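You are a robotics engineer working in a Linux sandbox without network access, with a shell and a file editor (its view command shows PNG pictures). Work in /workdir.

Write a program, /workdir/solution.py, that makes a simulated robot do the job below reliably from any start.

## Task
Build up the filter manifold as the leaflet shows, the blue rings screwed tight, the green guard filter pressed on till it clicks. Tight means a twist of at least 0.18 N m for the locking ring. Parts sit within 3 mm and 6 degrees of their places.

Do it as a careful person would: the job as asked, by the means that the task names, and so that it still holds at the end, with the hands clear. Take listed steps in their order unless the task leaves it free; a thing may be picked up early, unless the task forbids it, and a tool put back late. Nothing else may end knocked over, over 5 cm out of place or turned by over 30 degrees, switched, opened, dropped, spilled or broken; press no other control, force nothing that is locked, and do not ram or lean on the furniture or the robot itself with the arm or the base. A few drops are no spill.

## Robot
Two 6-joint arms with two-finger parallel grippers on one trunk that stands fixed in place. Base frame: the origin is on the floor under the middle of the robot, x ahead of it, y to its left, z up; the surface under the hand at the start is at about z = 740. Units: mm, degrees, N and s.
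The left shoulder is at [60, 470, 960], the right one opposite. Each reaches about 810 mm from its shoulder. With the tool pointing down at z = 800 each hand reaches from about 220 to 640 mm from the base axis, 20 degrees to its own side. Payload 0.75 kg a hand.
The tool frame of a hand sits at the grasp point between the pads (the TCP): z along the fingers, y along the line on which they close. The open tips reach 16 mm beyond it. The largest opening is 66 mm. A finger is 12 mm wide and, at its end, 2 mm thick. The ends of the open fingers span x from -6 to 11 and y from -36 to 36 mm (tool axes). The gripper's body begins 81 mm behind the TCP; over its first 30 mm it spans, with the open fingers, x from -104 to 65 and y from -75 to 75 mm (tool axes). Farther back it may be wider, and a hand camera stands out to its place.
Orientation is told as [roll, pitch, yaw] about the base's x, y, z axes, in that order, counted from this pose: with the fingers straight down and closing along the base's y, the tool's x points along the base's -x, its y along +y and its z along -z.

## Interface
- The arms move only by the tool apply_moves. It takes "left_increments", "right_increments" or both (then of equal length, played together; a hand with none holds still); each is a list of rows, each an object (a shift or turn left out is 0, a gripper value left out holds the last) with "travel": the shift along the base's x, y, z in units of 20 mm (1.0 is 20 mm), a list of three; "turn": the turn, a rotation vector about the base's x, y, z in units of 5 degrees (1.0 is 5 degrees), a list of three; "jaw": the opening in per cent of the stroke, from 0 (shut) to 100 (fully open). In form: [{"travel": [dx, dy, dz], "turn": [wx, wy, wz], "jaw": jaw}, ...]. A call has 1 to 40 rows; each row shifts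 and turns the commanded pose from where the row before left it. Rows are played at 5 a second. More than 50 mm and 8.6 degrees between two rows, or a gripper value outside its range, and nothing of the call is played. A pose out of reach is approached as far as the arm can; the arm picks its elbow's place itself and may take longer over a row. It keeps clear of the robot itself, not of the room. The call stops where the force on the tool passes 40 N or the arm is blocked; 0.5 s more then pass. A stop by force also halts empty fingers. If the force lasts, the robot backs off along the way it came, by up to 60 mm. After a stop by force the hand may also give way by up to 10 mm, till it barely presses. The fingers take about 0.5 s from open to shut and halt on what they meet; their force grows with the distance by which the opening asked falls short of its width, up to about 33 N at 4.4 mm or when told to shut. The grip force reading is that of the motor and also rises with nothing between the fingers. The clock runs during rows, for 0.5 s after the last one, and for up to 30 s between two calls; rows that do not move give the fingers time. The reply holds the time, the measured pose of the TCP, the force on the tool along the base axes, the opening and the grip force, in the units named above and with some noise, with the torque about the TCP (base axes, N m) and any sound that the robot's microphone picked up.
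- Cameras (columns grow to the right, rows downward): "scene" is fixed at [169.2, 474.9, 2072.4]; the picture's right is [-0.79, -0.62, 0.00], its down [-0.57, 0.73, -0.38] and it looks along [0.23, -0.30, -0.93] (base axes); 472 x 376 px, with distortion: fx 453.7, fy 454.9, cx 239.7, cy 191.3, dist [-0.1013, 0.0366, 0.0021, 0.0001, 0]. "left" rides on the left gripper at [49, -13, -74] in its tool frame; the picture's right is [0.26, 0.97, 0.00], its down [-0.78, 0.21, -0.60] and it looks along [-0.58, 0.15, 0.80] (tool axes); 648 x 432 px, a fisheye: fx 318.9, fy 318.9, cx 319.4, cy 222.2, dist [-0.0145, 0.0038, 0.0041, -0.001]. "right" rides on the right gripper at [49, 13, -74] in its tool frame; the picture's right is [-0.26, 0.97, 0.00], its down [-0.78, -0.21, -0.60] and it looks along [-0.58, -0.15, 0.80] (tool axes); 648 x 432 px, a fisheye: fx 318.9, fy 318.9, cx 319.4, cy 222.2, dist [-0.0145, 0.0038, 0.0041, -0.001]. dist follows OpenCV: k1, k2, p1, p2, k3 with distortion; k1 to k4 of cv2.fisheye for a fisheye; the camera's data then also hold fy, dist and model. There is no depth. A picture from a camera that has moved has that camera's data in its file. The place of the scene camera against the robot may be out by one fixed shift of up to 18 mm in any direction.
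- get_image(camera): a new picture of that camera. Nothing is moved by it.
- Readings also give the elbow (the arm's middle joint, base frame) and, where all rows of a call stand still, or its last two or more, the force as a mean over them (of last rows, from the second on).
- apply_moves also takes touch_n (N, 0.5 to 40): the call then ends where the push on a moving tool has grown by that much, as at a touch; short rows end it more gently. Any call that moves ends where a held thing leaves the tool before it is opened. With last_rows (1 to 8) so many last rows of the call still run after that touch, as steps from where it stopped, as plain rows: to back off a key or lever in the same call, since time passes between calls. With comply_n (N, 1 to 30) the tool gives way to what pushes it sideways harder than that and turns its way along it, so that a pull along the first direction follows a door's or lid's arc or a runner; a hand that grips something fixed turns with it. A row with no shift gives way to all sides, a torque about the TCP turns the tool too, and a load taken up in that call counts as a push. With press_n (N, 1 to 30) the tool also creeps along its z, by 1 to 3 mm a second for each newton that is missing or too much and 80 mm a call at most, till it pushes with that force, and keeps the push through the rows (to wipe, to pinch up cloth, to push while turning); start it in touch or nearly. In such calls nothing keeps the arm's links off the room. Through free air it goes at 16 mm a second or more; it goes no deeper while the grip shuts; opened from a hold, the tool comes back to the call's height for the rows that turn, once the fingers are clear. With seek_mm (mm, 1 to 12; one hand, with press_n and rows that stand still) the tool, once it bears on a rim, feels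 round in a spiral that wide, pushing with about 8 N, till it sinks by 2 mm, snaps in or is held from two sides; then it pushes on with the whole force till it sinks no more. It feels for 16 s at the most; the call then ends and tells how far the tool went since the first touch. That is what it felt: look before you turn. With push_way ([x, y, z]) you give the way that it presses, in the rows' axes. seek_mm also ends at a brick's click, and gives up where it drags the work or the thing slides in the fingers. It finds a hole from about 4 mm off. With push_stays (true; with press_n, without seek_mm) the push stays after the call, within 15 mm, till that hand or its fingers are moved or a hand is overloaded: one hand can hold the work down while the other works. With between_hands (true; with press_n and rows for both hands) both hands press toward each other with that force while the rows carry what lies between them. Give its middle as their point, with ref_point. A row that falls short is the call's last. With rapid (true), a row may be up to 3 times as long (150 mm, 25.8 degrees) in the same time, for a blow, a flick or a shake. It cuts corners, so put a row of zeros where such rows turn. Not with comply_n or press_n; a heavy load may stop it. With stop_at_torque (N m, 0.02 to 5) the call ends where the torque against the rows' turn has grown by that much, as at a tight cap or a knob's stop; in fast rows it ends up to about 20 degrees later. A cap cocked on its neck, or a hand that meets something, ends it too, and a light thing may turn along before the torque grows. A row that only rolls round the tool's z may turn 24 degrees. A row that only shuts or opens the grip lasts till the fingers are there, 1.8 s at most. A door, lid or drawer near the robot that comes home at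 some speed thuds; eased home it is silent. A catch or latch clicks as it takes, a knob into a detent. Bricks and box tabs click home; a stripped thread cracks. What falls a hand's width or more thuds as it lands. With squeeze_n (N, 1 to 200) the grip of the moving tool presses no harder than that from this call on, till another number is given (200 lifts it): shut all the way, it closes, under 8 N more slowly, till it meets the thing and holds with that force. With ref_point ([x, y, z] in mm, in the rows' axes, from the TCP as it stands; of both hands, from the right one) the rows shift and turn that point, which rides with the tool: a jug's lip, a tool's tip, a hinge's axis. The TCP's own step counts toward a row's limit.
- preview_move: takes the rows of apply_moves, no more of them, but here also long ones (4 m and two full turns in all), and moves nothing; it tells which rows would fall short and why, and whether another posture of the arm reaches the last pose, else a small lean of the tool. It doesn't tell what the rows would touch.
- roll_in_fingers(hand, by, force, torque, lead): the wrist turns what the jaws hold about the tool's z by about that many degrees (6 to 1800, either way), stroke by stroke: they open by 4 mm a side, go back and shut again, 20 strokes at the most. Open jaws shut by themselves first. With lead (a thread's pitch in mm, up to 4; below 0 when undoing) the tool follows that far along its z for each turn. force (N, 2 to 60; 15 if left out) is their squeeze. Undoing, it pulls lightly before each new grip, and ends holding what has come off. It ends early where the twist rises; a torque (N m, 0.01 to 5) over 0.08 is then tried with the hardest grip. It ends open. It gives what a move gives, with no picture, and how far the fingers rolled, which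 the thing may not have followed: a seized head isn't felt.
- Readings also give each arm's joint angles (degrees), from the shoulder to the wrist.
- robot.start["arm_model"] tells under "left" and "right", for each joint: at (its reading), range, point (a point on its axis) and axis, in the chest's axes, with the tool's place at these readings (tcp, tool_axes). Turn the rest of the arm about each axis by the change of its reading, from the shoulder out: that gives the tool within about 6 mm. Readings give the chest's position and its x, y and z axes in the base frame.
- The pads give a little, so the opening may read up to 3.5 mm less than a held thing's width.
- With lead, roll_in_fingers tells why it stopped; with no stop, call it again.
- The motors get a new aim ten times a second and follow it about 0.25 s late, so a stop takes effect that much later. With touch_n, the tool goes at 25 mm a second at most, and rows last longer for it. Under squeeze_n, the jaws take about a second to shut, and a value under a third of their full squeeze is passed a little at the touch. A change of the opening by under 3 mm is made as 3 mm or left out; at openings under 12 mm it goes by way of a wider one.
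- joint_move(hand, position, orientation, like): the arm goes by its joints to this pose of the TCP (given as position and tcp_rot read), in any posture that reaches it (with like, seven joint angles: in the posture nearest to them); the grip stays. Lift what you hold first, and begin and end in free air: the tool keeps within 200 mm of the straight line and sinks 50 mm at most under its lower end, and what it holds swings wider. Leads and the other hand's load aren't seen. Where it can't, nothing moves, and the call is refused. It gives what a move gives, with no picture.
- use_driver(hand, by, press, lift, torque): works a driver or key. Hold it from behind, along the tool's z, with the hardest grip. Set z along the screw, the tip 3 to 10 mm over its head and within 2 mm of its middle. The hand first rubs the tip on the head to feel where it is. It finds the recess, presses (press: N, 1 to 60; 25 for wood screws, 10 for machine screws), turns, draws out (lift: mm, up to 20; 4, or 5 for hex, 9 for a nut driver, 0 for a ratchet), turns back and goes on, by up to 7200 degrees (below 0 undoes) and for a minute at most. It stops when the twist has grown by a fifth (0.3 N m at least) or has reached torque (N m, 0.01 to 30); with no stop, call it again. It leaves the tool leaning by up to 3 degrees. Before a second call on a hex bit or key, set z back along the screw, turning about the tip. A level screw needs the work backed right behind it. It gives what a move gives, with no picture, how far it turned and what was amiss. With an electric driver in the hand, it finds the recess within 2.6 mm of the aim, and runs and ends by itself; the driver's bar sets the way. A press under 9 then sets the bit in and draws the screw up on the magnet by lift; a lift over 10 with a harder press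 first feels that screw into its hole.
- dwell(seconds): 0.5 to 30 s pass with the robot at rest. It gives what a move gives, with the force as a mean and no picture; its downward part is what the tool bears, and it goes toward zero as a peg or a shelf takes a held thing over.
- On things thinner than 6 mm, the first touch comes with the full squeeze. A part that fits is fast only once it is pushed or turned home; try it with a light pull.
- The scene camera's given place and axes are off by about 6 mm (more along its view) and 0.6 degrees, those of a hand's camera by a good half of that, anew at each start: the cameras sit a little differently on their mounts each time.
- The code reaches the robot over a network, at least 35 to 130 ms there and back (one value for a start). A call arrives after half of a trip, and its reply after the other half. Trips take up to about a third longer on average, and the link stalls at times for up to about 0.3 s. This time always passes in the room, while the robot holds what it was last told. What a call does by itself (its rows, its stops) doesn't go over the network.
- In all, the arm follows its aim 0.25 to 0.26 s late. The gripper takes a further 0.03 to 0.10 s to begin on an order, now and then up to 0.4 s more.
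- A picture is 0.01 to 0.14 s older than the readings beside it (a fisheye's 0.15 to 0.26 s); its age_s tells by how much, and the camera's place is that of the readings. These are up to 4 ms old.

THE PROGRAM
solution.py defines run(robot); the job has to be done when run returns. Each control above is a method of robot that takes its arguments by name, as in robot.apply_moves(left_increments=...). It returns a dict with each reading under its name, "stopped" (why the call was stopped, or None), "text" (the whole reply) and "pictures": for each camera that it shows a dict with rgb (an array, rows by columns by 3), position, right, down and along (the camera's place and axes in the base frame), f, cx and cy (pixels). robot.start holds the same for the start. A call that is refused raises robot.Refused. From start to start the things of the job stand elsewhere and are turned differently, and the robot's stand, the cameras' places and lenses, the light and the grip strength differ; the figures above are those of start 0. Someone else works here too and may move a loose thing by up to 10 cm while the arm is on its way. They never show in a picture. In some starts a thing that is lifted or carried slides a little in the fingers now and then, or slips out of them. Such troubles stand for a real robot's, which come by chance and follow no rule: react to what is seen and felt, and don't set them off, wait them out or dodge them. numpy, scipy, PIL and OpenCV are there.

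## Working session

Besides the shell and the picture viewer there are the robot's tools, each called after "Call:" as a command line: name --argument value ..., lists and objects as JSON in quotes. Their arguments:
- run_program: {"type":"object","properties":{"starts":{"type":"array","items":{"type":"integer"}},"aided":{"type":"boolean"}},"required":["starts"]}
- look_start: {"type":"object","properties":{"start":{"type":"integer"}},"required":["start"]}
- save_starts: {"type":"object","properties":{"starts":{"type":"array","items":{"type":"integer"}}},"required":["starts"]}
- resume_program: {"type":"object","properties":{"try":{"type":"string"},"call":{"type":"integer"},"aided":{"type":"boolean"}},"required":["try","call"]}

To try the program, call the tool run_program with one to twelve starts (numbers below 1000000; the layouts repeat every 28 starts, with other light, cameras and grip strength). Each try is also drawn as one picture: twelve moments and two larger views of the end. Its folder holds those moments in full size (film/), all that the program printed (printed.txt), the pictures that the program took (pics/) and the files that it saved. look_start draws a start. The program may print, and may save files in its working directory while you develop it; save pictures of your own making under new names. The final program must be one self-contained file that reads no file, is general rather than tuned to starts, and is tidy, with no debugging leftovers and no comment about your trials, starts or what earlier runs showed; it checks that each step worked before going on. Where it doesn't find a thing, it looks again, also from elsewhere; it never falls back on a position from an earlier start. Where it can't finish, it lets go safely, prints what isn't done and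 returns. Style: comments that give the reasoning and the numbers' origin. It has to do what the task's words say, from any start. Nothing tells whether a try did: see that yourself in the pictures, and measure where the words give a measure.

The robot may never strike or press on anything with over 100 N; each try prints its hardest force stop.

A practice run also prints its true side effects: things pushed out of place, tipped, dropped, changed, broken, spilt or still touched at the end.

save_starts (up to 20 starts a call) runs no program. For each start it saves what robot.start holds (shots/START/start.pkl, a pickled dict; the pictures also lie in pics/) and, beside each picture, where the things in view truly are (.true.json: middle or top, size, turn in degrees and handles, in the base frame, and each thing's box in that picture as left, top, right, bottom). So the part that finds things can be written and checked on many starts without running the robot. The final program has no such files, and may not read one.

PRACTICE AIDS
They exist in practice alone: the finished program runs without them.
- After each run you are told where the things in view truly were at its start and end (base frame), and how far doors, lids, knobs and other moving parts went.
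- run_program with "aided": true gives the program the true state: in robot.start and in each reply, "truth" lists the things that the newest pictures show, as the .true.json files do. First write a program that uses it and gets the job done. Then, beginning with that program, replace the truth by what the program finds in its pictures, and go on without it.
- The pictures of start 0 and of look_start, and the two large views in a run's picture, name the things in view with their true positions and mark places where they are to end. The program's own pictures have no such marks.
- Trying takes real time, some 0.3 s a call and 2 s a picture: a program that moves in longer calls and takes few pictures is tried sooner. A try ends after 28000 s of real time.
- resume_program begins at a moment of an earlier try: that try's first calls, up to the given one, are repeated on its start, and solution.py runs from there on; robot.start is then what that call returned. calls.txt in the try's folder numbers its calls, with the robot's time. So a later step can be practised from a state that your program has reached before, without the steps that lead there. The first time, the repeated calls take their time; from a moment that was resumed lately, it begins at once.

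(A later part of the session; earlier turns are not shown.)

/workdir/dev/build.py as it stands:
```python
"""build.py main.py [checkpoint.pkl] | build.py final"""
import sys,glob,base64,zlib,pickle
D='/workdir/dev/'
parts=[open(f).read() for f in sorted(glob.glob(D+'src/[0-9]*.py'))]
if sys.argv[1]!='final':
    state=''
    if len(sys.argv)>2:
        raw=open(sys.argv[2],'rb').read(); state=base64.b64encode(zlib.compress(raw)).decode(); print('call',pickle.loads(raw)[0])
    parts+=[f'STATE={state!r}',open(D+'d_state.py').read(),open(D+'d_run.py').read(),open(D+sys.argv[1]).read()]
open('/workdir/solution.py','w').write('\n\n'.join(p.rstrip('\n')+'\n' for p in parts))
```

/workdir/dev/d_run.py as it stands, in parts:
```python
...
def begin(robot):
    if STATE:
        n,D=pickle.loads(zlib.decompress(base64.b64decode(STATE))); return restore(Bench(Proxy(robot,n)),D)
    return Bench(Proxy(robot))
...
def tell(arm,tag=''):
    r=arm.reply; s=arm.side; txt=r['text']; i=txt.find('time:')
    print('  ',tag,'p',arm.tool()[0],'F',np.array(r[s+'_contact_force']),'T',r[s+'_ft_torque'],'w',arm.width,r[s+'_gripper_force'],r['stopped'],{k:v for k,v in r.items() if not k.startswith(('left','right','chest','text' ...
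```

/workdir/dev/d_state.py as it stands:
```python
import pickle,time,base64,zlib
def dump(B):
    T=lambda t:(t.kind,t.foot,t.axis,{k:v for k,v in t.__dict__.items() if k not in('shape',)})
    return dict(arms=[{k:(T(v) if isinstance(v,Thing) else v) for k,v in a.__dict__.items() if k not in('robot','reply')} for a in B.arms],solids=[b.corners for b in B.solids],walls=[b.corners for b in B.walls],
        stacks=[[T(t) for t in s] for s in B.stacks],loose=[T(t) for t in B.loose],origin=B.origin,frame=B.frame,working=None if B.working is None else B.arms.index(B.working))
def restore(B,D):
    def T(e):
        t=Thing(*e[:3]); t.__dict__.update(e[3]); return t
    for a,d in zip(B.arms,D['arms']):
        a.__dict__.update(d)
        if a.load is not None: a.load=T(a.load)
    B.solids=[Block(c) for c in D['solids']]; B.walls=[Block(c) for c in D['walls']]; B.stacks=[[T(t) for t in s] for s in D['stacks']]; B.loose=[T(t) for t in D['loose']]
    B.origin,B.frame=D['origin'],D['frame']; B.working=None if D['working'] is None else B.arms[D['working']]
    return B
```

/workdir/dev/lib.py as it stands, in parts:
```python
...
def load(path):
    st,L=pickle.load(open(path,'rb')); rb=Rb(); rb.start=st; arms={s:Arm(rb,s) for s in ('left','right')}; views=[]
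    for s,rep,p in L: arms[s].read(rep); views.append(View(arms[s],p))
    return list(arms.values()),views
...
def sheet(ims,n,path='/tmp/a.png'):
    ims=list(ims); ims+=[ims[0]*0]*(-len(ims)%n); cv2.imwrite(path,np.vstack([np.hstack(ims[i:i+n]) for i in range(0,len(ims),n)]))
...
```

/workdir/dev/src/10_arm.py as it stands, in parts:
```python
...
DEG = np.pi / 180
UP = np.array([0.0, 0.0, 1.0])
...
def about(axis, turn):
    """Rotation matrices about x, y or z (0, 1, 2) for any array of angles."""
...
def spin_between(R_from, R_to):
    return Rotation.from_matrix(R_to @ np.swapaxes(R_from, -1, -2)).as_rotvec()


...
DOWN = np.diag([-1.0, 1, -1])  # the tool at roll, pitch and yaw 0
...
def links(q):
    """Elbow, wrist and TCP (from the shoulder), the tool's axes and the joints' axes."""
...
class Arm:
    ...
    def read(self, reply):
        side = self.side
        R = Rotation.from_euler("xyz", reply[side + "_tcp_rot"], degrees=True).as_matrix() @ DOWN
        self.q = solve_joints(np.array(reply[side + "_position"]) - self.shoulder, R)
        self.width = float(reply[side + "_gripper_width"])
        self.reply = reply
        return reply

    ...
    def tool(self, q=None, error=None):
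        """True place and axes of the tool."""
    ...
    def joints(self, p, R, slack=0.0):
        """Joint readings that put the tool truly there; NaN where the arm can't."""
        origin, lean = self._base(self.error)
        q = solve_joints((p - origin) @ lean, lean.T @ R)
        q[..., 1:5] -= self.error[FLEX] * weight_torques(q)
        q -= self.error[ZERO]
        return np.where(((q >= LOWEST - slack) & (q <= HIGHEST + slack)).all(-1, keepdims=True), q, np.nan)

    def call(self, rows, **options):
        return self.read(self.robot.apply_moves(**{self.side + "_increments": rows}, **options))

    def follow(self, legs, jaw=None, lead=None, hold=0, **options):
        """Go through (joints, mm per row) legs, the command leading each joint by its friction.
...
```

Call:
resume_program --try "012_start0" --call 52

```text
start 0: the program ran to its end; ended at 219 s after 66 calls; force stops 0; side effects: none; picture: runs/013_start0/film.png
truly, at the start (base frame, mm): rubber bung middle [670.0, 311.0, 754.0], turned 127.0 degrees; filter head middle [770.0, 306.0, 773.0], turned -19.0 degrees; frit disc middle [364.0, 165.0, 757.0], turned -90.0 degrees; filter funnel middle [615.0, -9.0, 771.0], turned 128.0 degrees; funnel lid middle [534.0, -273.0, 752.0], turned -50.0 degrees; rubber bung middle [523.0, 434.0, 754.0], turned -124.0 degrees; filter head middle [528.0, 48.0, 773.0], turned 162.0 degrees; frit disc middle [364.0, 95.0, 757.0], turned -90.0 degrees; filter funnel middle [502.0, -143.0, 771.0], turned 122.0 degrees; funnel lid middle [375.0, -168.0, 752.0], turned -68.0 degrees; rubber bung middle [346.0, 271.0, 754.0], turned -153.0 degrees; filter head middle [596.0, 177.0, 779.0], turned -140.0 degrees; frit disc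 middle [364.0, 25.0, 757.0], turned -90.0 degrees; filter funnel middle [361.0, -78.0, 771.0], turned 122.0 degrees; funnel lid middle [391.0, -267.0, 752.0], turned -102.0 degrees; locking ring middle [430.0, 322.0, 748.0], turned 24.0 degrees
truly, at the end (base frame, mm): rubber bung middle [670.0, 311.0, 754.0], turned 127.0 degrees; filter head middle [770.0, 306.0, 773.0], turned -19.0 degrees; frit disc middle [364.0, 165.0, 757.0], turned -90.0 degrees; filter funnel middle [616.0, -9.0, 771.0], turned 128.0 degrees; funnel lid middle [534.0, -273.0, 752.0], turned -50.0 degrees; rubber bung middle [523.0, 434.0, 754.0], turned -124.0 degrees; filter head middle [528.0, 48.0, 773.0], turned 162.0 degrees; frit disc middle [364.0, 95.0, 757.0], turned -90.0 degrees; filter funnel middle [501.0, -147.0, 771.0], turned 122.0 degrees; funnel lid middle [375.0, -168.0, 752.0], turned -68.0 degrees; rubber bung middle [490.0, 194.0, 800.0], turned -153.0 degrees; filter head middle [596.0, 177.0, 779.0], turned -140.0 degrees; frit disc middle [364.0, 25.0, 757.0], turned -90.0 degrees; filter funnel middle [361.0, -78.0, 771.0], turned 122.0 degrees; funnel lid middle [391.0, -267.0, 752.0], turned -102.0 degrees; locking ring middle [430.0, 322.0, 748.0], turned 24.0 degrees
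t [ 0.  -0.1 -0.2  0.6  0.5 -0.1]
   settle [-1.6  1.1  0.8]
      want [ 0.  -0.1  0.  -0.   0.6  0. ] got [-0.  -0.3 -0.1  0.1  0.7 -0.1]
   settle [-1.1  0.4 -1.2]
      want [ 0.   0.2  0.  -0.1  0.1  0. ] got [-0.   0.1 -0.2 -0.  -0.  -0.2]
   settle [-1.8  1.3 -1.2]
      want [ 0.   0.2  0.  -0.   0.4  0. ] got [-0.1  0.2 -0.1  0.1  0.3 -0.2]
   settle [-0.4  0.5  0. ]
   open p [349.5 268.2 774.7] F [ 2.  -0.8 -1.9] T [0.16, 0.21, 0.0] w 60.0 0.2 None {} 
   shut p [350.  267.8 774.9] F [ 1.1 -0.8 -0.4] T [0.14, 0.21, 0.01] w 34.4 32.6 None {} 
   lifted p [352.4 266.1 818. ] F [ 7.4 -5.3 -3.2] T [0.08, 0.24, 0.07] w 34.4 32.2 None {} 
  in hand: foot [ 1.3 -0.7 38. ] d [-2.3 -0.3  2.9] axis d [2.3 0.7 0.1] 0.29
  in hand: foot [ 0.9 -0.8 37.9] d [-0.4 -0.1 -0.1] axis d [0.3 0.1 0. ] 0.38
  target d [-0.3  0.5  0.1] 0.62
   settle [-0.9  1.4 -1.6]
      want [0.  0.2 0.  0.2 0.2 0. ] got [ 0.   0.3 -0.2  0.4  0.6 -0.2]
   settle [ 0.2 -1.1  0.4]
      want [ 0.   0.   0.  -0.2 -0.2  0. ] got [-0.  -0.1  0.1 -0.1 -0.7 -0. ]
   settle [-1.4  0.5  0.5]
      want [ 0.   0.   0.  -0.1  0.3  0. ] got [ 0.  -0.  -0.  -0.2  0.5 -0. ]
   settle [0.7 0.1 0.3]
      want [ 0.   0.   0.   0.1 -0.1  0. ] got [-0.  -0.  -0.1  0.   0.  -0. ]
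   settle [ 0.4  0.6 -0.3]
      want [ 0.   0.   0.   0.2 -0.   0. ] got [ 0. -0. -0. -0.  0.  0.]
   settle [ 0.4  0.6 -0.5]
      want [ 0.   0.   0.   0.2 -0.   0. ] got [-0.   0.  -0.1  0.   0.   0.1]
   settle [ 0.3  0.7 -0.6]
      want [0.  0.  0.  0.2 0.  0. ] got [-0.  -0.  -0.   0.4  0.2  0. ]
CHECK bung_over 109 t 206.3 cpu 4
   push 6 None p [494.3 187.3 835.4] F [ 1.7 -0.9  3.8] T [0.19, 0.21, -0.02] w 34.8 31.4 None {} 
     foot [491.7 189.4 797.6] t 207.9
   push 14 None p [494.  188.1 820.3] F [-2.3  3.2 19.6] T [0.08, 0.35, 0.03] w 34.6 30.7 None {} 
     foot [491.3 190.3 782.5] t 209.5
   push 22 None p [494.2 188.2 820. ] F [-5.8  4.  23.5] T [0.16, 0.53, 0.02] w 34.6 31.0 None {} 
     foot [491.6 190.3 782.2] t 211.1
   push 30 None p [494.6 188.2 819.3] F [-11.9   8.3  30.7] T [0.18, 0.55, 0.07] w 34.6 30.6 None {} 
     foot [492.1 190.2 781.5] t 212.6
  in hand: foot [ 0.6 -0.4 37.7] d [-0.3  0.4 -0.2] axis d [ 1.1 -0.6  0.1] 0.39
  foot-seat [ 3.8 -1.5 -2.6] axis [-2.   0.3 57.3]
   released p [493.6 188.5 819.6] F [ 0.9 -2.1  0.3] T [0.13, 0.22, -0.02] w 59.6 0.0 None {} 
  retreat err [ -3.1  -0.3 -34.6]
  placed foot-seat [ 0.  -0.5  1.1] axis [ 2.3 -0.3 57.2] 0.70
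CHECK bung 118 t 218.8 cpu 4
```

```bash
cd /workdir; grep -v -e settle -e want runs/013_start0/printed.txt | head -32; cat > dev/vs.py <<'E'
import sys,glob,cv2,numpy as np
d=sys.argv[1]; fs=[f for f in sorted(glob.glob(f'/workdir/runs/{d}*/v*.jpg')) if len(sys.argv)<3 or any(a in f for a in sys.argv[2].split(','))]
if len(sys.argv)>3: fs=eval('fs['+sys.argv[3]+']')
ims=[]
for f in fs:
    im=cv2.imread(f)[200:864,290:1010]; im=cv2.resize(im,None,fx=.6,fy=.6,interpolation=cv2.INTER_AREA); cv2.putText(im,f.split('/')[-1][1:-4],(3,14),0,.5,(0,255,0),1); ims.append(im)
n=min(4,len(ims)); ims+=[ims[0]*0]*(-len(ims)%n); cv2.imwrite('/tmp/a.png',np.vstack([np.hstack(ims[i:i+n]) for i in range(0,len(ims),n)]))
E
python3 dev/vs.py 013
```

```text
solution.py:964: RuntimeWarning: invalid value encountered in power
  costs[good] += np.where(gap > 0.5, 24 / (gap + 1) ** 1.3, np.inf) + 4 * (1 + back[good][:, 2]) ** 2
guard [ 675.8 -225.8  740.1] right slant 29.999999999999996 turn 29.999999999999996 59.99999999999999 0.8519910668074506 0.8721039701652936
  hover fit [1.2 1.2 0.8] 0.74
   open p [ 675.7 -225.6  773.4] F [-10.3  -5.2   0.1] T [0.06, -0.19, 0.0] w 62.0 0.0 None {} 
   shut p [ 675.7 -225.1  773.7] F [ 0.4  0.  -0.5] T [-0.04, 0.22, -0.06] w 42.2 32.1 None {} 
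   lifted p [ 678.9 -223.6  812.3] F [17.   7.1 -4.7] T [0.09, -0.13, -0.02] w 42.2 32.9 None {} 
  in hand: foot [16.3 -0.3 27.7] d [ 2.1 -0.4 -1.9] axis d [-1.1  1.5  0.6] 0.56
  in hand: foot [17.2 -0.5 27.6] d [ 1.  -0.2 -0.1] axis d [-0.2  0.3  0.1] 0.58
  target d [-0.5 -0.3 -0.1] 0.73
CHECK guard_over 77 t 161.2 cpu 2
   push 6 None p [491.8 -64.3 831.5] F [-4.4 -4.   8.9] T [-0.34, 0.31, 0.11] w 42.2 32.9 None {} 
     foot [490.6 -65.3 799. ] t 162.8
   push 14 None p [494.1 -60.7 830. ] F [-4.4 -2.9 14.1] T [-0.29, 0.47, 0.06] w 42.2 32.5 None {} 
     foot [493.2 -61.2 797.5] t 164.4
   push 22 None p [496.8 -54.5 824.8] F [ 0.5  1.5 15.4] T [-0.24, 0.41, 0.01] w 42.2 33.0 None {} 
     foot [496.7 -54.3 792.2] t 165.9
   push 30 None p [498.1 -48.1 809.5] F [-5.1 -3.3 25.8] T [-0.15, 0.7, 0.3] w 42.0 32.9 None {} 
     foot [498.5 -47.6 776.9] t 167.5
  in hand: foot [16.3 -1.4 27.6] d [-0.9 -0.9 -0.1] axis d [ 2.3  1.1 -1.2] 0.23
  foot-seat [14.2 22.4 -7.8] axis [-4.8 -4.7 56.9]
   released p [495.8 -55.9 790.3] F [-3.  -1.8 12.5] T [0.2, 0.38, -0.09] w 61.2 0.1 None {} 
  retreat err [ -6.1  -6.7 -27.8]
  placed foot-seat [14.2 20.7 -7.3] axis [ 0.3  1.9 57.3] 0.21
CHECK guard 86 t 172.5 cpu 2
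bung [346.6 270.1 739.9] left slant 0.0 turn 330.0 330.0 0.3924956853865625 0.9109348746304345
  hover fit [-0.2  0.5 -0. ] 0.85
   open p [349.5 268.2 774.7] F [ 2.  -0.8 -1.9] T [0.16, 0.21, 0.0] w 60.0 0.2 None {} 
   shut p [350.  267.8 774.9] F [ 1.1 -0.8 -0.4] T [0.14, 0.21, 0.01] w 34.4 32.6 None {} 
   lifted p [352.4 266.1 818. ] F [ 7.4 -5.3 -3.2] T [0.08, 0.24, 0.07] w 34.4 32.2 None {} 
  in hand: foot [ 1.3 -0.7 38. ] d [-2.3 -0.3  2.9] axis d [2.3 0.7 0.1] 0.29
  in hand: foot [ 0.9 -0.8 37.9] d [-0.4 -0.1 -0.1] axis d [0.3 0.1 0. ] 0.38
```

View /tmp/a.png

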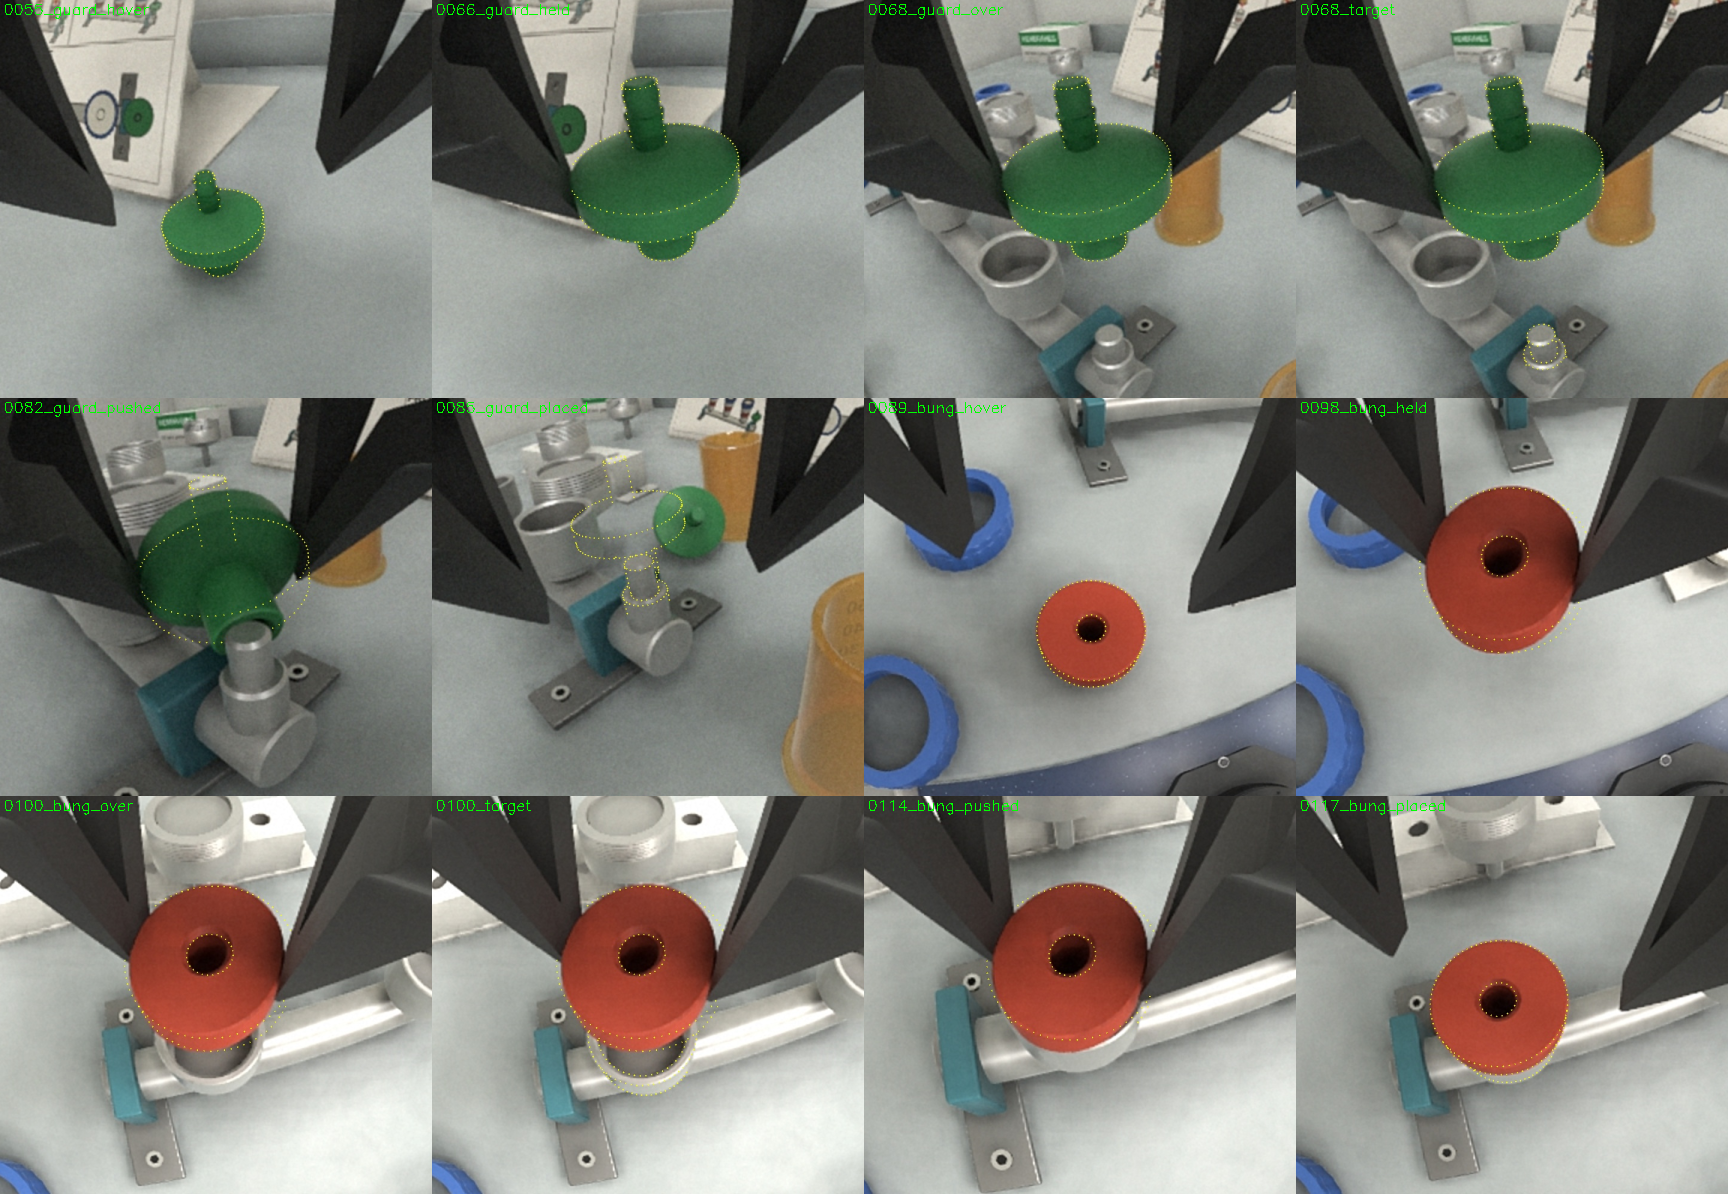

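```bash
cd /workdir; sed -n '/target d/,/CHECK guard_over/p' runs/013_start0/printed.txt | head -18; sed -n '55,58p;105,111p' runs/013_start0/calls.txt; cat > /tmp/x.py <<'E'
def run(robot):
    B=begin(robot); L,Rr=B.arms; arm=L; LOG=[]
    cmd=arm.q+arm.lag
    def go(c,n=2):
        nonlocal cmd
        _,_,p,R,_=links(np.linspace(cmd,c,n+1)); rows=[{"travel":(s/20).tolist(),"turn":(t/(5*DEG)).tolist()} for s,t in zip(np.diff(p,axis=0),spin_between(R[:-1],R[1:]))]
        arm.call(rows+[{},{}]); cmd=c; r=arm.reply; LOG.append((cmd.copy(),arm.q.copy(),r['left_contact_force'],r['left_ft_torque'])); tell(arm,str(((cmd-arm.q)/DEG).round(2).tolist()))
    p,R=arm.tool()
    for dz in (-8,-16,-20,-23,-26,-29,-32,-26,-22): go(arm.joints(p+UP*dz,R))
    c0=cmd.copy()
    for j in range(6):
        for s in (1,-1): go(c0+np.eye(6)[j]*s*DEG*[1,.5,.7,2,2,2][j])
    go(c0)
    pickle.dump(LOG,open('k.pkl','wb'))
    go(arm.joints(p-UP*10,R))
    arm.call([{}]*5,press_n=20,push_way=[0,0,-1]); tell(arm,'press'); print(arm.reply['text'])
    arm.read(B.robot.dwell(seconds=1)); tell(arm,'dwell')
    arm.call([{}]*3); tell(arm,'still')
    for i in range(4): arm.call([{'travel':[0,0,.25]}]); tell(arm,'up5')
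E
cat dev/x_common.py /tmp/x.py > dev/t_x.py; python3 dev/build.py t_x.py runs/013_start0/ck_bung_over.pkl
```

```text
  target d [-0.5 -0.3 -0.1] 0.73
   settle [-2.7 -0.6 -2. ]
      want [0.  0.1 0.  0.3 0.6 0. ] got [-0.   0.3 -0.2 -0.3  1.1  0.6]
   settle [0.3 1.5 1.7]
      want [ 0.  -0.1  0.   0.4 -0.2  0. ] got [ 0.  -0.1 -0.2  1.1 -0.2 -0.6]
   settle [-0.1 -1.8 -1. ]
      want [ 0.   0.   0.  -0.7  0.3  0. ] got [ 0.   0.  -0.7 -1.   0.7  0.2]
   settle [-2.2 -1.3 -3.4]
      want [ 0.   0.3  0.  -0.   0.5  0. ] got [-0.   0.4 -0.1 -0.1  0.4  0.2]
   settle [-1.1 -0.   0.5]
      want [0.  0.  0.  0.2 0.2 0. ] got [-0.   0.  -0.1  0.3 -0.1 -0.2]
   settle [-1.5 -0.7  0.1]
      want [0.  0.  0.  0.  0.4 0. ] got [ 0.   0.  -0.1  0.3  0.2 -0.2]
   settle [-0.7 -1.5 -0.3]
      want [ 0.   0.   0.  -0.4  0.3  0. ] got [ 0.  -0.  -0.3 -0.4  0.4  0.1]
CHECK guard_over 77 t 161.2 cpu 2
  target d [-0.3  0.5  0.1] 0.62
   settle [-0.9  1.4 -1.6]
55 130.2 s get_image
56 132.9 s apply_moves
57 134.1 s apply_moves
58 135.3 s apply_moves
105 201.7 s apply_moves
106 202.9 s apply_moves
107 204.1 s apply_moves
108 205.3 s apply_moves
109 206.3 s dwell
110 207.9 s apply_moves
111 209.5 s apply_moves
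call 109
```

Call:
resume_program --try "013_start0" --call 109

```text
start 0: the program ran to its end; ended at 245 s after 30 calls; force stops 0; side effects: mf bung2 is still touched; picture: runs/014_start0/film.png
truly, at the start (base frame, mm): rubber bung middle [670.0, 311.0, 754.0], turned 127.0 degrees; filter head middle [770.0, 306.0, 773.0], turned -19.0 degrees; frit disc middle [364.0, 165.0, 757.0], turned -90.0 degrees; filter funnel middle [615.0, -9.0, 771.0], turned 128.0 degrees; funnel lid middle [534.0, -273.0, 752.0], turned -50.0 degrees; rubber bung middle [523.0, 434.0, 754.0], turned -124.0 degrees; filter head middle [528.0, 48.0, 773.0], turned 162.0 degrees; frit disc middle [364.0, 95.0, 757.0], turned -90.0 degrees; filter funnel middle [502.0, -143.0, 771.0], turned 122.0 degrees; funnel lid middle [375.0, -168.0, 752.0], turned -68.0 degrees; rubber bung middle [346.0, 271.0, 754.0], turned -153.0 degrees; filter head middle [596.0, 177.0, 779.0], turned -140.0 degrees; frit disc middle [364.0, 25.0, 757.0], turned -90.0 degrees; filter funnel middle [361.0, -78.0, 771.0], turned 122.0 degrees; funnel lid middle [391.0, -267.0, 752.0], turned -102.0 degrees; locking ring middle [430.0, 322.0, 748.0], turned 24.0 degrees
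truly, at the end (base frame, mm): rubber bung middle [670.0, 311.0, 754.0], turned 127.0 degrees; filter head middle [770.0, 306.0, 773.0], turned -19.0 degrees; frit disc middle [364.0, 165.0, 757.0], turned -90.0 degrees; filter funnel middle [616.0, -9.0, 771.0], turned 128.0 degrees; funnel lid middle [534.0, -273.0, 752.0], turned -50.0 degrees; rubber bung middle [523.0, 434.0, 754.0], turned -124.0 degrees; filter head middle [528.0, 48.0, 773.0], turned 162.0 degrees; frit disc middle [364.0, 95.0, 757.0], turned -90.0 degrees; filter funnel middle [501.0, -147.0, 771.0], turned 122.0 degrees; funnel lid middle [375.0, -168.0, 752.0], turned -68.0 degrees; rubber bung middle [488.0, 195.0, 801.0], turned -164.0 degrees; filter head middle [596.0, 177.0, 779.0], turned -140.0 degrees; frit disc middle [364.0, 25.0, 757.0], turned -90.0 degrees; filter funnel middle [361.0, -78.0, 771.0], turned 122.0 degrees; funnel lid middle [391.0, -267.0, 752.0], turned -102.0 degrees; locking ring middle [430.0, 322.0, 748.0], turned 24.0 degrees
0.0 None {} 
   [0.35, 0.19, 0.28, 0.81, -0.03, -0.19] p [494.2 189.6 824.3] F [ 6.  -4.1  2. ] T [0.03, 0.22, 0.07] w 33.8 30.0 None {} 
   [-0.37, 0.24, 0.13, -0.4, 0.11, -0.1] p [492.3 187.5 823.8] F [3.6 0.7 0.4] T [0.24, 0.09, -0.08] w 33.8 30.5 None {} 
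   [0.09, 0.23, 0.47, 0.37, 1.42, 0.21] p [491.8 187.8 825.4] F [ 3.1 -2.6 -5.7] T [-0.43, -0.57, 0.07] w 34.0 29.8 None {} 
   [0.0, 0.25, 0.01, 0.28, -1.54, -0.35] p [493.4 188.  823.2] F [-5.4  4.2  5.3] T [0.19, 0.47, 0.01] w 33.8 30.3 None {} 
   [0.01, 0.23, -0.17, 0.32, 0.57, -0.25] p [492.8 188.2 822.2] F [ 4.2 -3.  -1.9] T [-0.06, -0.23, 0.0] w 33.8 30.3 None {} 
   [-0.03, 0.15, -0.18, 0.27, 0.43, -0.39] p [492.4 189.  821.5] F [ 3.9 -2.7 -1.2] T [-0.06, -0.12, 0.01] w 33.8 29.7 None {} 
   [0.06, 0.16, -0.19, 0.16, 0.44, 0.43] p [492.2 188.7 821.5] F [-2.2  1.7 -1.8] T [-0.23, -0.21, 0.06] w 33.8 30.0 None {} 
   [0.03, -0.83, 0.15, 0.24, 0.59, 0.03] p [492.2 188.7 826.1] F [ 2.1 -1.4 -6.9] T [-0.19, -0.5, 0.01] w 33.8 30.4 None {} 
   press p [493.7 188.2 820.6] F [-3.4  2.  19.4] T [0.02, 0.3, -0.09] w 33.8 30.0 None {} 
time: 239.6
left_position: [494.5, 194.1, 820.9]
left_tcp_rot: [0.4, 4.9, -29.3]
left_contact_force: [-3.4, 2.0, 19.4]
left_mean force: [1.04, -0.24, 5.58]
left_ft_torque: [0.02, 0.3, -0.09]
left_gripper_width: 33.8
left_gripper_force: 30.0
left_joint angles: [32.5, 44.7, 0.0, 67.1, -0.2, 73.1, 3.1]
left_elbow: [274.1, 334.0, 1131.0]
right_position: [262.0, -504.6, 1052.2]
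right_tcp_rot: [-5.0, -3.3, 2.0]
right_contact_force: [-0.6, 0.1, 1.0]
right_mean force: [0.28, 0.16, 0.08]
right_ft_torque: [0.04, 0.04, -0.01]
right_gripper_width: 66.0
right_gripper_force: 0.0
right_joint angles: [-5.3, -32.1, 0.0, 121.2, -4.6, 87.2, -7.1]
right_elbow: [-49.0, -460.2, 1246.0]
left joints allow a turn about the tool's z of: [170.0, -170.0]
chest position: [-0.5, 0.0, 960.1]
chest axes: [[1.0, 0.0, 0.0005], [0.0, 1.0, 0.0], [-0.0005, 0.0, 1.0]]
   dwell p [493.7 188.2 820.6] F [-4.8  2.5 19.9] T [0.01, 0.32, -0.06] w 33.8 29.9 None {} 
   still p [493.7 188.2 820.6] F [-4.3  2.9 19. ] T [0.05, 0.31, -0.05] w 33.8 29.9 None {} 
   up5 p [493.6 188.3 820.6] F [ 0.8 -0.5 13.4] T [-0.09, 0.28, 0.01] w 33.8 30.4 None {} 
   up5 p [493.4 188.3 820.7] F [-6.   4.   7.9] T [-0.3, -0.1, 0.01] w 33.8 30.3 None {} 
   up5 p [493.1 188.5 821.1] F [-5.4  3.4  0.7] T [-0.24, -0.24, 0.04] w 33.8 30.2 None {} 
   up5 p [492.2 189.  821.3] F [-3.   2.1 -3.1] T [-0.27, -0.28, 0.01] w 33.8 30.2 None {}
```

```bash
cd /workdir; head -24 runs/014_start0/printed.txt | cut -c1-150; cat > /tmp/t4.py <<'E'
exec(open('/workdir/dev/lib.py').read())
L=pickle.load(open('runs/014_start0/k.pkl','rb')); E=[];T=[]
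for c,q,F,M in L:
    e,w,p,R,ax=links(q); at=np.array([0*e,0*e,e,w,w,w]); tau=(np.cross(p-at,F)/1000*ax).sum(1)+ax@M; E.append(c-q); T.append(-tau)
E=np.array(E);T=np.array(T)
for j in range(6):
    k,b=np.polyfit(E[:,j],T[:,j],1); print(j,'K %.1f b %.2f rms %.3f range'%(k,b,np.std(T[:,j]-k*E[:,j])),T[:,j].min(),T[:,j].max())
print(np.c_[E[:9]/DEG,T[:9]])
E
python3 /tmp/t4.py
```

```text
   [-0.01, 0.46, 0.47, 0.19, -0.32, 0.02] p [493.7 188.3 841.5] F [ 2.6 -2.1  2.9] T [0.17, 0.2, -0.03] w 33.8 30.0 None {} 
   [0.01, 0.76, 0.41, 0.18, -0.26, 0.01] p [494.2 187.8 835.9] F [ 0.6 -0.5  3.5] T [0.18, 0.2, -0.02] w 33.8 30.5 None {} 
   [0.01, 0.76, 0.43, 0.19, -0.38, -0.01] p [493.9 187.9 832. ] F [ 0.5 -0.3  5.4] T [0.16, 0.19, 0.0] w 33.8 30.0 None {} 
   [0.01, 0.74, 0.11, 0.2, -0.14, -0.03] p [493.2 188.4 827.3] F [ 2.4 -2.2  2.2] T [0.19, 0.24, 0.03] w 33.8 29.7 None {} 
   [0.01, 0.95, -0.17, 0.19, 0.13, -0.03] p [493.2 188.4 824.8] F [1.3 0.  4. ] T [0.15, 0.18, 0.03] w 33.8 30.1 None {} 
   [0.01, 0.82, 0.02, 0.21, -0.13, -0.06] p [493.1 188.5 821.6] F [-1.7  0.5  2.1] T [0.13, 0.16, 0.01] w 33.8 30.0 None {} 
   [-0.0, 1.02, 0.19, 0.2, -0.39, -0.17] p [493.6 188.3 821.2] F [-0.8  2.1  9.2] T [0.08, 0.15, 0.0] w 33.8 30.6 None {} 
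   [-0.0, 0.52, -0.07, 0.2, 0.26, -0.05] p [493.2 188.5 821.4] F [-3.8  3.2  0.7] T [-0.16, -0.25, 0.0] w 33.8 30.1 None {} 
   [0.01, 0.15, -0.1, 0.21, 0.47, -0.03] p [492.8 188.6 821.8] F [-3.4  2.2 -1.9] T [-0.19, -0.34, -0.02] w 33.8 30.4 None {} 
   [0.97, 0.2, -0.11, 0.23, 0.42, 0.13] p [492.9 188.9 822.3] F [-5.6  0.6 -1.2] T [-0.18, -0.28, 0.02] w 33.8 30.5 None {} 
   [-0.77, 0.22, 0.11, -0.01, 0.07, -0.15] p [492.1 187.6 823.6] F [-6.7  5.7 -2. ] T [-0.08, -0.33, -0.06] w 33.8 30.4 None {} 
   [0.19, 0.71, 0.12, 0.1, 0.08, -0.11] p [492.1 187.5 823.5] F [ 1.1 -0.2  2.3] T [-0.01, -0.1, -0.04] w 33.8 30.0 None {} 
   [0.06, -0.31, 0.09, 0.19, 0.13, -0.28] p [492.6 188.3 823.2] F [ 5.2 -4.  -2.5] T [-0.12, -0.08, 0.02] w 33.8 30.7 None {} 
   [0.05, 0.15, 0.57, 0.2, 0.49, -0.19] p [492.6 188.4 821.7] F [ 9.8 -6.6 -0.2] T [0.12, 0.03, -0.03] w 33.8 30.0 None {} 
   [0.01, 0.2, -0.31, 0.19, -0.08, -0.23] p [493.6 188.2 824.7] F [-7.7  5.4 -1. ] T [-0.14, -0.18, 0.03] w 33.8 30.0 None {} 
   [0.35, 0.19, 0.28, 0.81, -0.03, -0.19] p [494.2 189.6 824.3] F [ 6.  -4.1  2. ] T [0.03, 0.22, 0.07] w 33.8 30.0 None {} 
   [-0.37, 0.24, 0.13, -0.4, 0.11, -0.1] p [492.3 187.5 823.8] F [3.6 0.7 0.4] T [0.24, 0.09, -0.08] w 33.8 30.5 None {} 
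   [0.09, 0.23, 0.47, 0.37, 1.42, 0.21] p [491.8 187.8 825.4] F [ 3.1 -2.6 -5.7] T [-0.43, -0.57, 0.07] w 34.0 29.8 None {} 
   [0.0, 0.25, 0.01, 0.28, -1.54, -0.35] p [493.4 188.  823.2] F [-5.4  4.2  5.3] T [0.19, 0.47, 0.01] w 33.8 30.3 None {} 
   [0.01, 0.23, -0.17, 0.32, 0.57, -0.25] p [492.8 188.2 822.2] F [ 4.2 -3.  -1.9] T [-0.06, -0.23, 0.0] w 33.8 30.3 None {} 
   [-0.03, 0.15, -0.18, 0.27, 0.43, -0.39] p [492.4 189.  821.5] F [ 3.9 -2.7 -1.2] T [-0.06, -0.12, 0.01] w 33.8 29.7 None {} 
   [0.06, 0.16, -0.19, 0.16, 0.44, 0.43] p [492.2 188.7 821.5] F [-2.2  1.7 -1.8] T [-0.23, -0.21, 0.06] w 33.8 30.0 None {} 
   [0.03, -0.83, 0.15, 0.24, 0.59, 0.03] p [492.2 188.7 826.1] F [ 2.1 -1.4 -6.9] T [-0.19, -0.5, 0.01] w 33.8 30.4 None {} 
   press p [493.7 188.2 820.6] F [-3.4  2.  19.4] T [0.02, 0.3, -0.09] w 33.8 30.0 None {} 
0 K 67.2 b -0.09 rms 0.313 range -1.2193599999999996 1.2609000000000001
1 K 177.7 b -0.70 rms 1.144 range -1.893158449542157 4.314592832984788
2 K 219.3 b 0.00 rms 1.335 range -2.9229340151502723 3.5216165098874446
3 K 40.3 b -0.17 rms 0.160 range -0.6497681620039162 0.4906760071095845
4 K 67.5 b -0.02 rms 0.858 range -1.9444670310580903 2.2631262912928545
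5 K 3.2 b 0.01 rms 0.031 range -0.062049853757787245 0.06616520532596216
[[-0.01  0.46  0.47  0.19 -0.32  0.02  0.23  1.62  1.5   0.02  0.35 -0.03]
 [ 0.01  0.76  0.41  0.18 -0.26  0.01  0.07  1.63  0.9  -0.03 -0.17 -0.02]
 [ 0.01  0.76  0.43  0.19 -0.38 -0.01 -0.01  2.61  1.36 -0.04 -0.22  0.  ]
 [ 0.01  0.74  0.11  0.2  -0.14 -0.03  0.26  1.25  1.26  0.09  0.3   0.03]
 [ 0.01  0.95 -0.17  0.19  0.13 -0.03 -0.39  1.97  1.16 -0.15 -0.08  0.03]
 [ 0.01  0.82  0.02  0.21 -0.13 -0.06  0.24  0.64 -0.18  0.07 -0.58  0.01]
 [-0.    1.02  0.19  0.2  -0.39 -0.17 -0.69  4.31  1.68 -0.25 -0.68 -0.  ]
 [-0.    0.52 -0.07  0.2   0.26 -0.05 -0.34 -0.02 -1.05 -0.12 -0.7   0.  ]
 [ 0.01  0.15 -0.1   0.21  0.47 -0.03  0.   -1.15 -1.36 -0.03 -0.38 -0.02]]
```

```bash
cd /workdir; cat > /tmp/x.py <<'E'
def run(robot):
    B=begin(robot); L,Rr=B.arms; arm=Rr; LOG=[]
    R=about(2,45*DEG)@about(1,-20*DEG)@DOWN
    arm.follow([(arm.joints(np.array([440,-100,930.]),R),30)]); arm.follow([(arm.joints(np.array([480,-60,880.]),R),10)])
    cmd=arm.q+arm.lag
    def go(cs,tag):
        nonlocal cmd
        _,_,p,R,_=links(np.array([cmd]+cs)); rows=[{"travel":(s/20).tolist(),"turn":(t/(5*DEG)).tolist()} for s,t in zip(np.diff(p,axis=0),spin_between(R[:-1],R[1:]))]
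        arm.call(rows); cmd=cs[-1]; r=arm.reply; LOG.append((tag,np.array(cs),arm.q.copy(),r['right_contact_force'],r['right_ft_torque'],r['time']))
    for i in range(3): go([cmd],'still')
    c0=cmd.copy()
    for j,st in enumerate([.05,.15,.1,.06,.08]):
        for k in list(range(1,11))+list(range(9,-11,-1))+[-6,0]: go([c0+np.eye(6)[j]*k*st*DEG],('ramp',j))
    for j,st in enumerate([.1,.3,.2,.1,.15]):
        for s in (1,-1):
            for k in range(2,9):
                e=np.eye(6)[j]; base=cmd*(1-e)+e*(arm.q+0); go([base+e*s*k*st*DEG,base],('pulse',j))
    pickle.dump(LOG,open('k.pkl','wb'))
E
cat dev/x_common.py /tmp/x.py > dev/t_x.py; python3 dev/build.py t_x.py runs/012_start0/ck_survey.pkl
```

```text
call 52
```

Call:
resume_program --try "012_start0" --call 52

```text
start 0: the program ran to its end; ended at 326 s after 235 calls; force stops 0; side effects: none; picture: runs/015_start0/film.png
truly, at the start (base frame, mm): rubber bung middle [670.0, 311.0, 754.0], turned 127.0 degrees; filter head middle [770.0, 306.0, 773.0], turned -19.0 degrees; frit disc middle [364.0, 165.0, 757.0], turned -90.0 degrees; filter funnel middle [615.0, -9.0, 771.0], turned 128.0 degrees; funnel lid middle [534.0, -273.0, 752.0], turned -50.0 degrees; rubber bung middle [523.0, 434.0, 754.0], turned -124.0 degrees; filter head middle [528.0, 48.0, 773.0], turned 162.0 degrees; frit disc middle [364.0, 95.0, 757.0], turned -90.0 degrees; filter funnel middle [502.0, -143.0, 771.0], turned 122.0 degrees; funnel lid middle [375.0, -168.0, 752.0], turned -68.0 degrees; rubber bung middle [346.0, 271.0, 754.0], turned -153.0 degrees; filter head middle [596.0, 177.0, 779.0], turned -140.0 degrees; frit disc middle [364.0, 25.0, 757.0], turned -90.0 degrees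; filter funnel middle [361.0, -78.0, 771.0], turned 122.0 degrees; funnel lid middle [391.0, -267.0, 752.0], turned -102.0 degrees; locking ring middle [430.0, 322.0, 748.0], turned 24.0 degrees
truly, at the end (base frame, mm): rubber bung middle [670.0, 311.0, 754.0], turned 127.0 degrees; filter head middle [770.0, 306.0, 773.0], turned -19.0 degrees; frit disc middle [364.0, 165.0, 757.0], turned -90.0 degrees; filter funnel middle [615.0, -9.0, 771.0], turned 128.0 degrees; funnel lid middle [534.0, -273.0, 752.0], turned -50.0 degrees; rubber bung middle [523.0, 434.0, 754.0], turned -124.0 degrees; filter head middle [528.0, 48.0, 773.0], turned 162.0 degrees; frit disc middle [364.0, 95.0, 757.0], turned -90.0 degrees; filter funnel middle [502.0, -143.0, 771.0], turned 122.0 degrees; funnel lid middle [375.0, -168.0, 752.0], turned -68.0 degrees; rubber bung middle [346.0, 271.0, 754.0], turned -153.0 degrees; filter head middle [596.0, 177.0, 779.0], turned -140.0 degrees; frit disc middle [364.0, 25.0, 757.0], turned -90.0 degrees; filter funnel middle [361.0, -78.0, 771.0], turned 122.0 degrees; funnel lid middle [391.0, -267.0, 752.0], turned -102.0 degrees; locking ring middle [430.0, 322.0, 748.0], turned 24.0 degrees
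```

```bash
cd /workdir; cat > dev/plot.py <<'E'
import cv2,numpy as np
COL=[(0,0,220),(0,150,0),(220,0,0),(0,160,220),(200,0,200),(120,120,0),(0,0,0)]
def plot(series,w=800,h=260,title='',ylim=None,x=None):
    im=np.full((h,w,3),255,np.uint8); S=[np.asarray(s,float) for s in series]
    lo,hi=ylim or (min(np.nanmin(s) for s in S),max(np.nanmax(s) for s in S)); hi+=1e-9
    step=10**np.floor(np.log10((hi-lo)/2)); step*= 2 if (hi-lo)/step>12 else 1
    Y=lambda v:(h-10-(v-lo)/(hi-lo)*(h-20))
    for g in np.arange(np.ceil(lo/step),hi/step)*step: cv2.line(im,(0,int(Y(g))),(w,int(Y(g))),(225,225,225)); cv2.putText(im,'%g'%round(g,6),(0,int(Y(g))),0,.35,(0,0,0))
    for s,c in zip(S,COL*3):
        X=30+np.arange(len(s))*(w-40)/max(1,len(s)-1); P=np.c_[X,Y(s)].astype(np.int32); cv2.polylines(im,[P],False,c,1,cv2.LINE_AA)
        for q in P: cv2.circle(im,tuple(q),2,c,-1)
    cv2.putText(im,title,(60,14),0,.5,(0,0,0)); return im
E
cat > /tmp/t4.py <<'E'
exec(open('/workdir/dev/lib.py').read()); exec(open('/workdir/dev/plot.py').read())
L=pickle.load(open('runs/015_start0/k.pkl','rb')); q0=L[0][1][-1]; ims=[]
for j in range(5):
  for tag in ('ramp','pulse'):
    S=[l for l in L if l[0]==(tag,j)]; Q=np.array([l[2] for l in S])-q0; C=np.array([l[1][0] for l in S])-q0
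    ims.append(plot(list((Q/DEG).T)+[C[:,j]/DEG],title=f'{tag} {j}'))
sheet(ims,2)
E
python3 /tmp/t4.py
```

```text
(no output)
```

View /tmp/a.png

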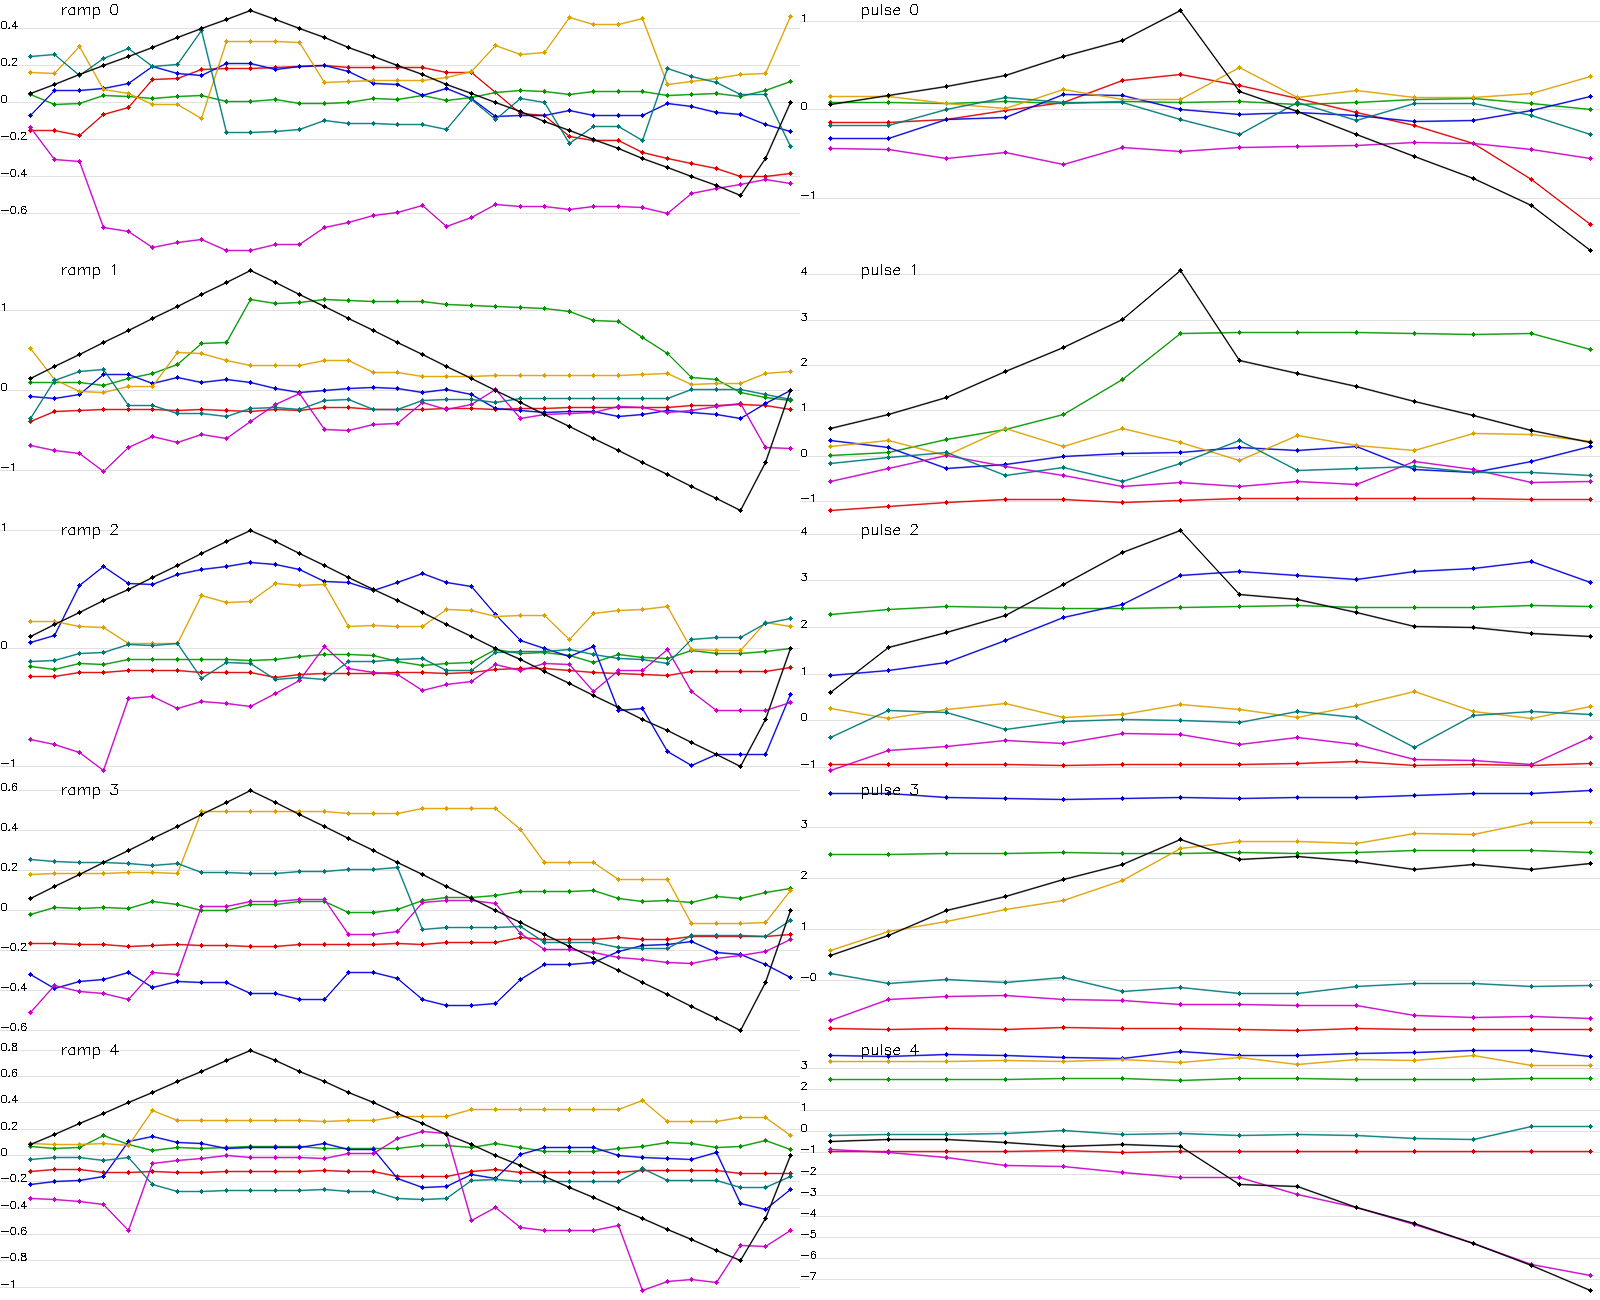

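```bash
cd /workdir; cat > /tmp/x.py <<'E'
def run(robot):
    B=begin(robot); L,Rr=B.arms; arm=Rr; LOG=[]
    R=about(2,45*DEG)@about(1,-20*DEG)@DOWN
    arm.follow([(arm.joints(np.array([440,-100,930.]),R),30)]); arm.follow([(arm.joints(np.array([480,-60,880.]),R),10)])
    def log(tag): r=arm.reply; LOG.append((tag,arm.q.copy(),np.array(r['right_position']),r['right_joint angles'],r['right_contact_force'],r['right_ft_torque'],r['time']))
    for i in range(15): arm.read(B.robot.dwell(seconds=.5)); log('dwell')
    for i in range(15): arm.call([{}]); log('still')
    for i in range(15): arm.call([{'travel':[0,0,1e-4*(-1)**i]}]); log('tiny')
    for i in range(15): arm.call([{'travel':[0,0,.02*(-1)**i]}]); log('small')
    for i in range(25): arm.call([{'travel':[0,0,-.05]}]); log('down1')
    for i in range(25): arm.call([{'travel':[.025,0,0]}]); log('x.5')
    for i in range(15): arm.call([{'travel':[0,0,.15]}]); log('up3')
    for i in range(15): arm.call([{'travel':[0,0,-.05]}]*3); log('down3')
    pickle.dump(LOG,open('k.pkl','wb'))
E
cat dev/x_common.py /tmp/x.py > dev/t_x.py; python3 dev/build.py t_x.py runs/012_start0/ck_survey.pkl
```

```text
call 52
```

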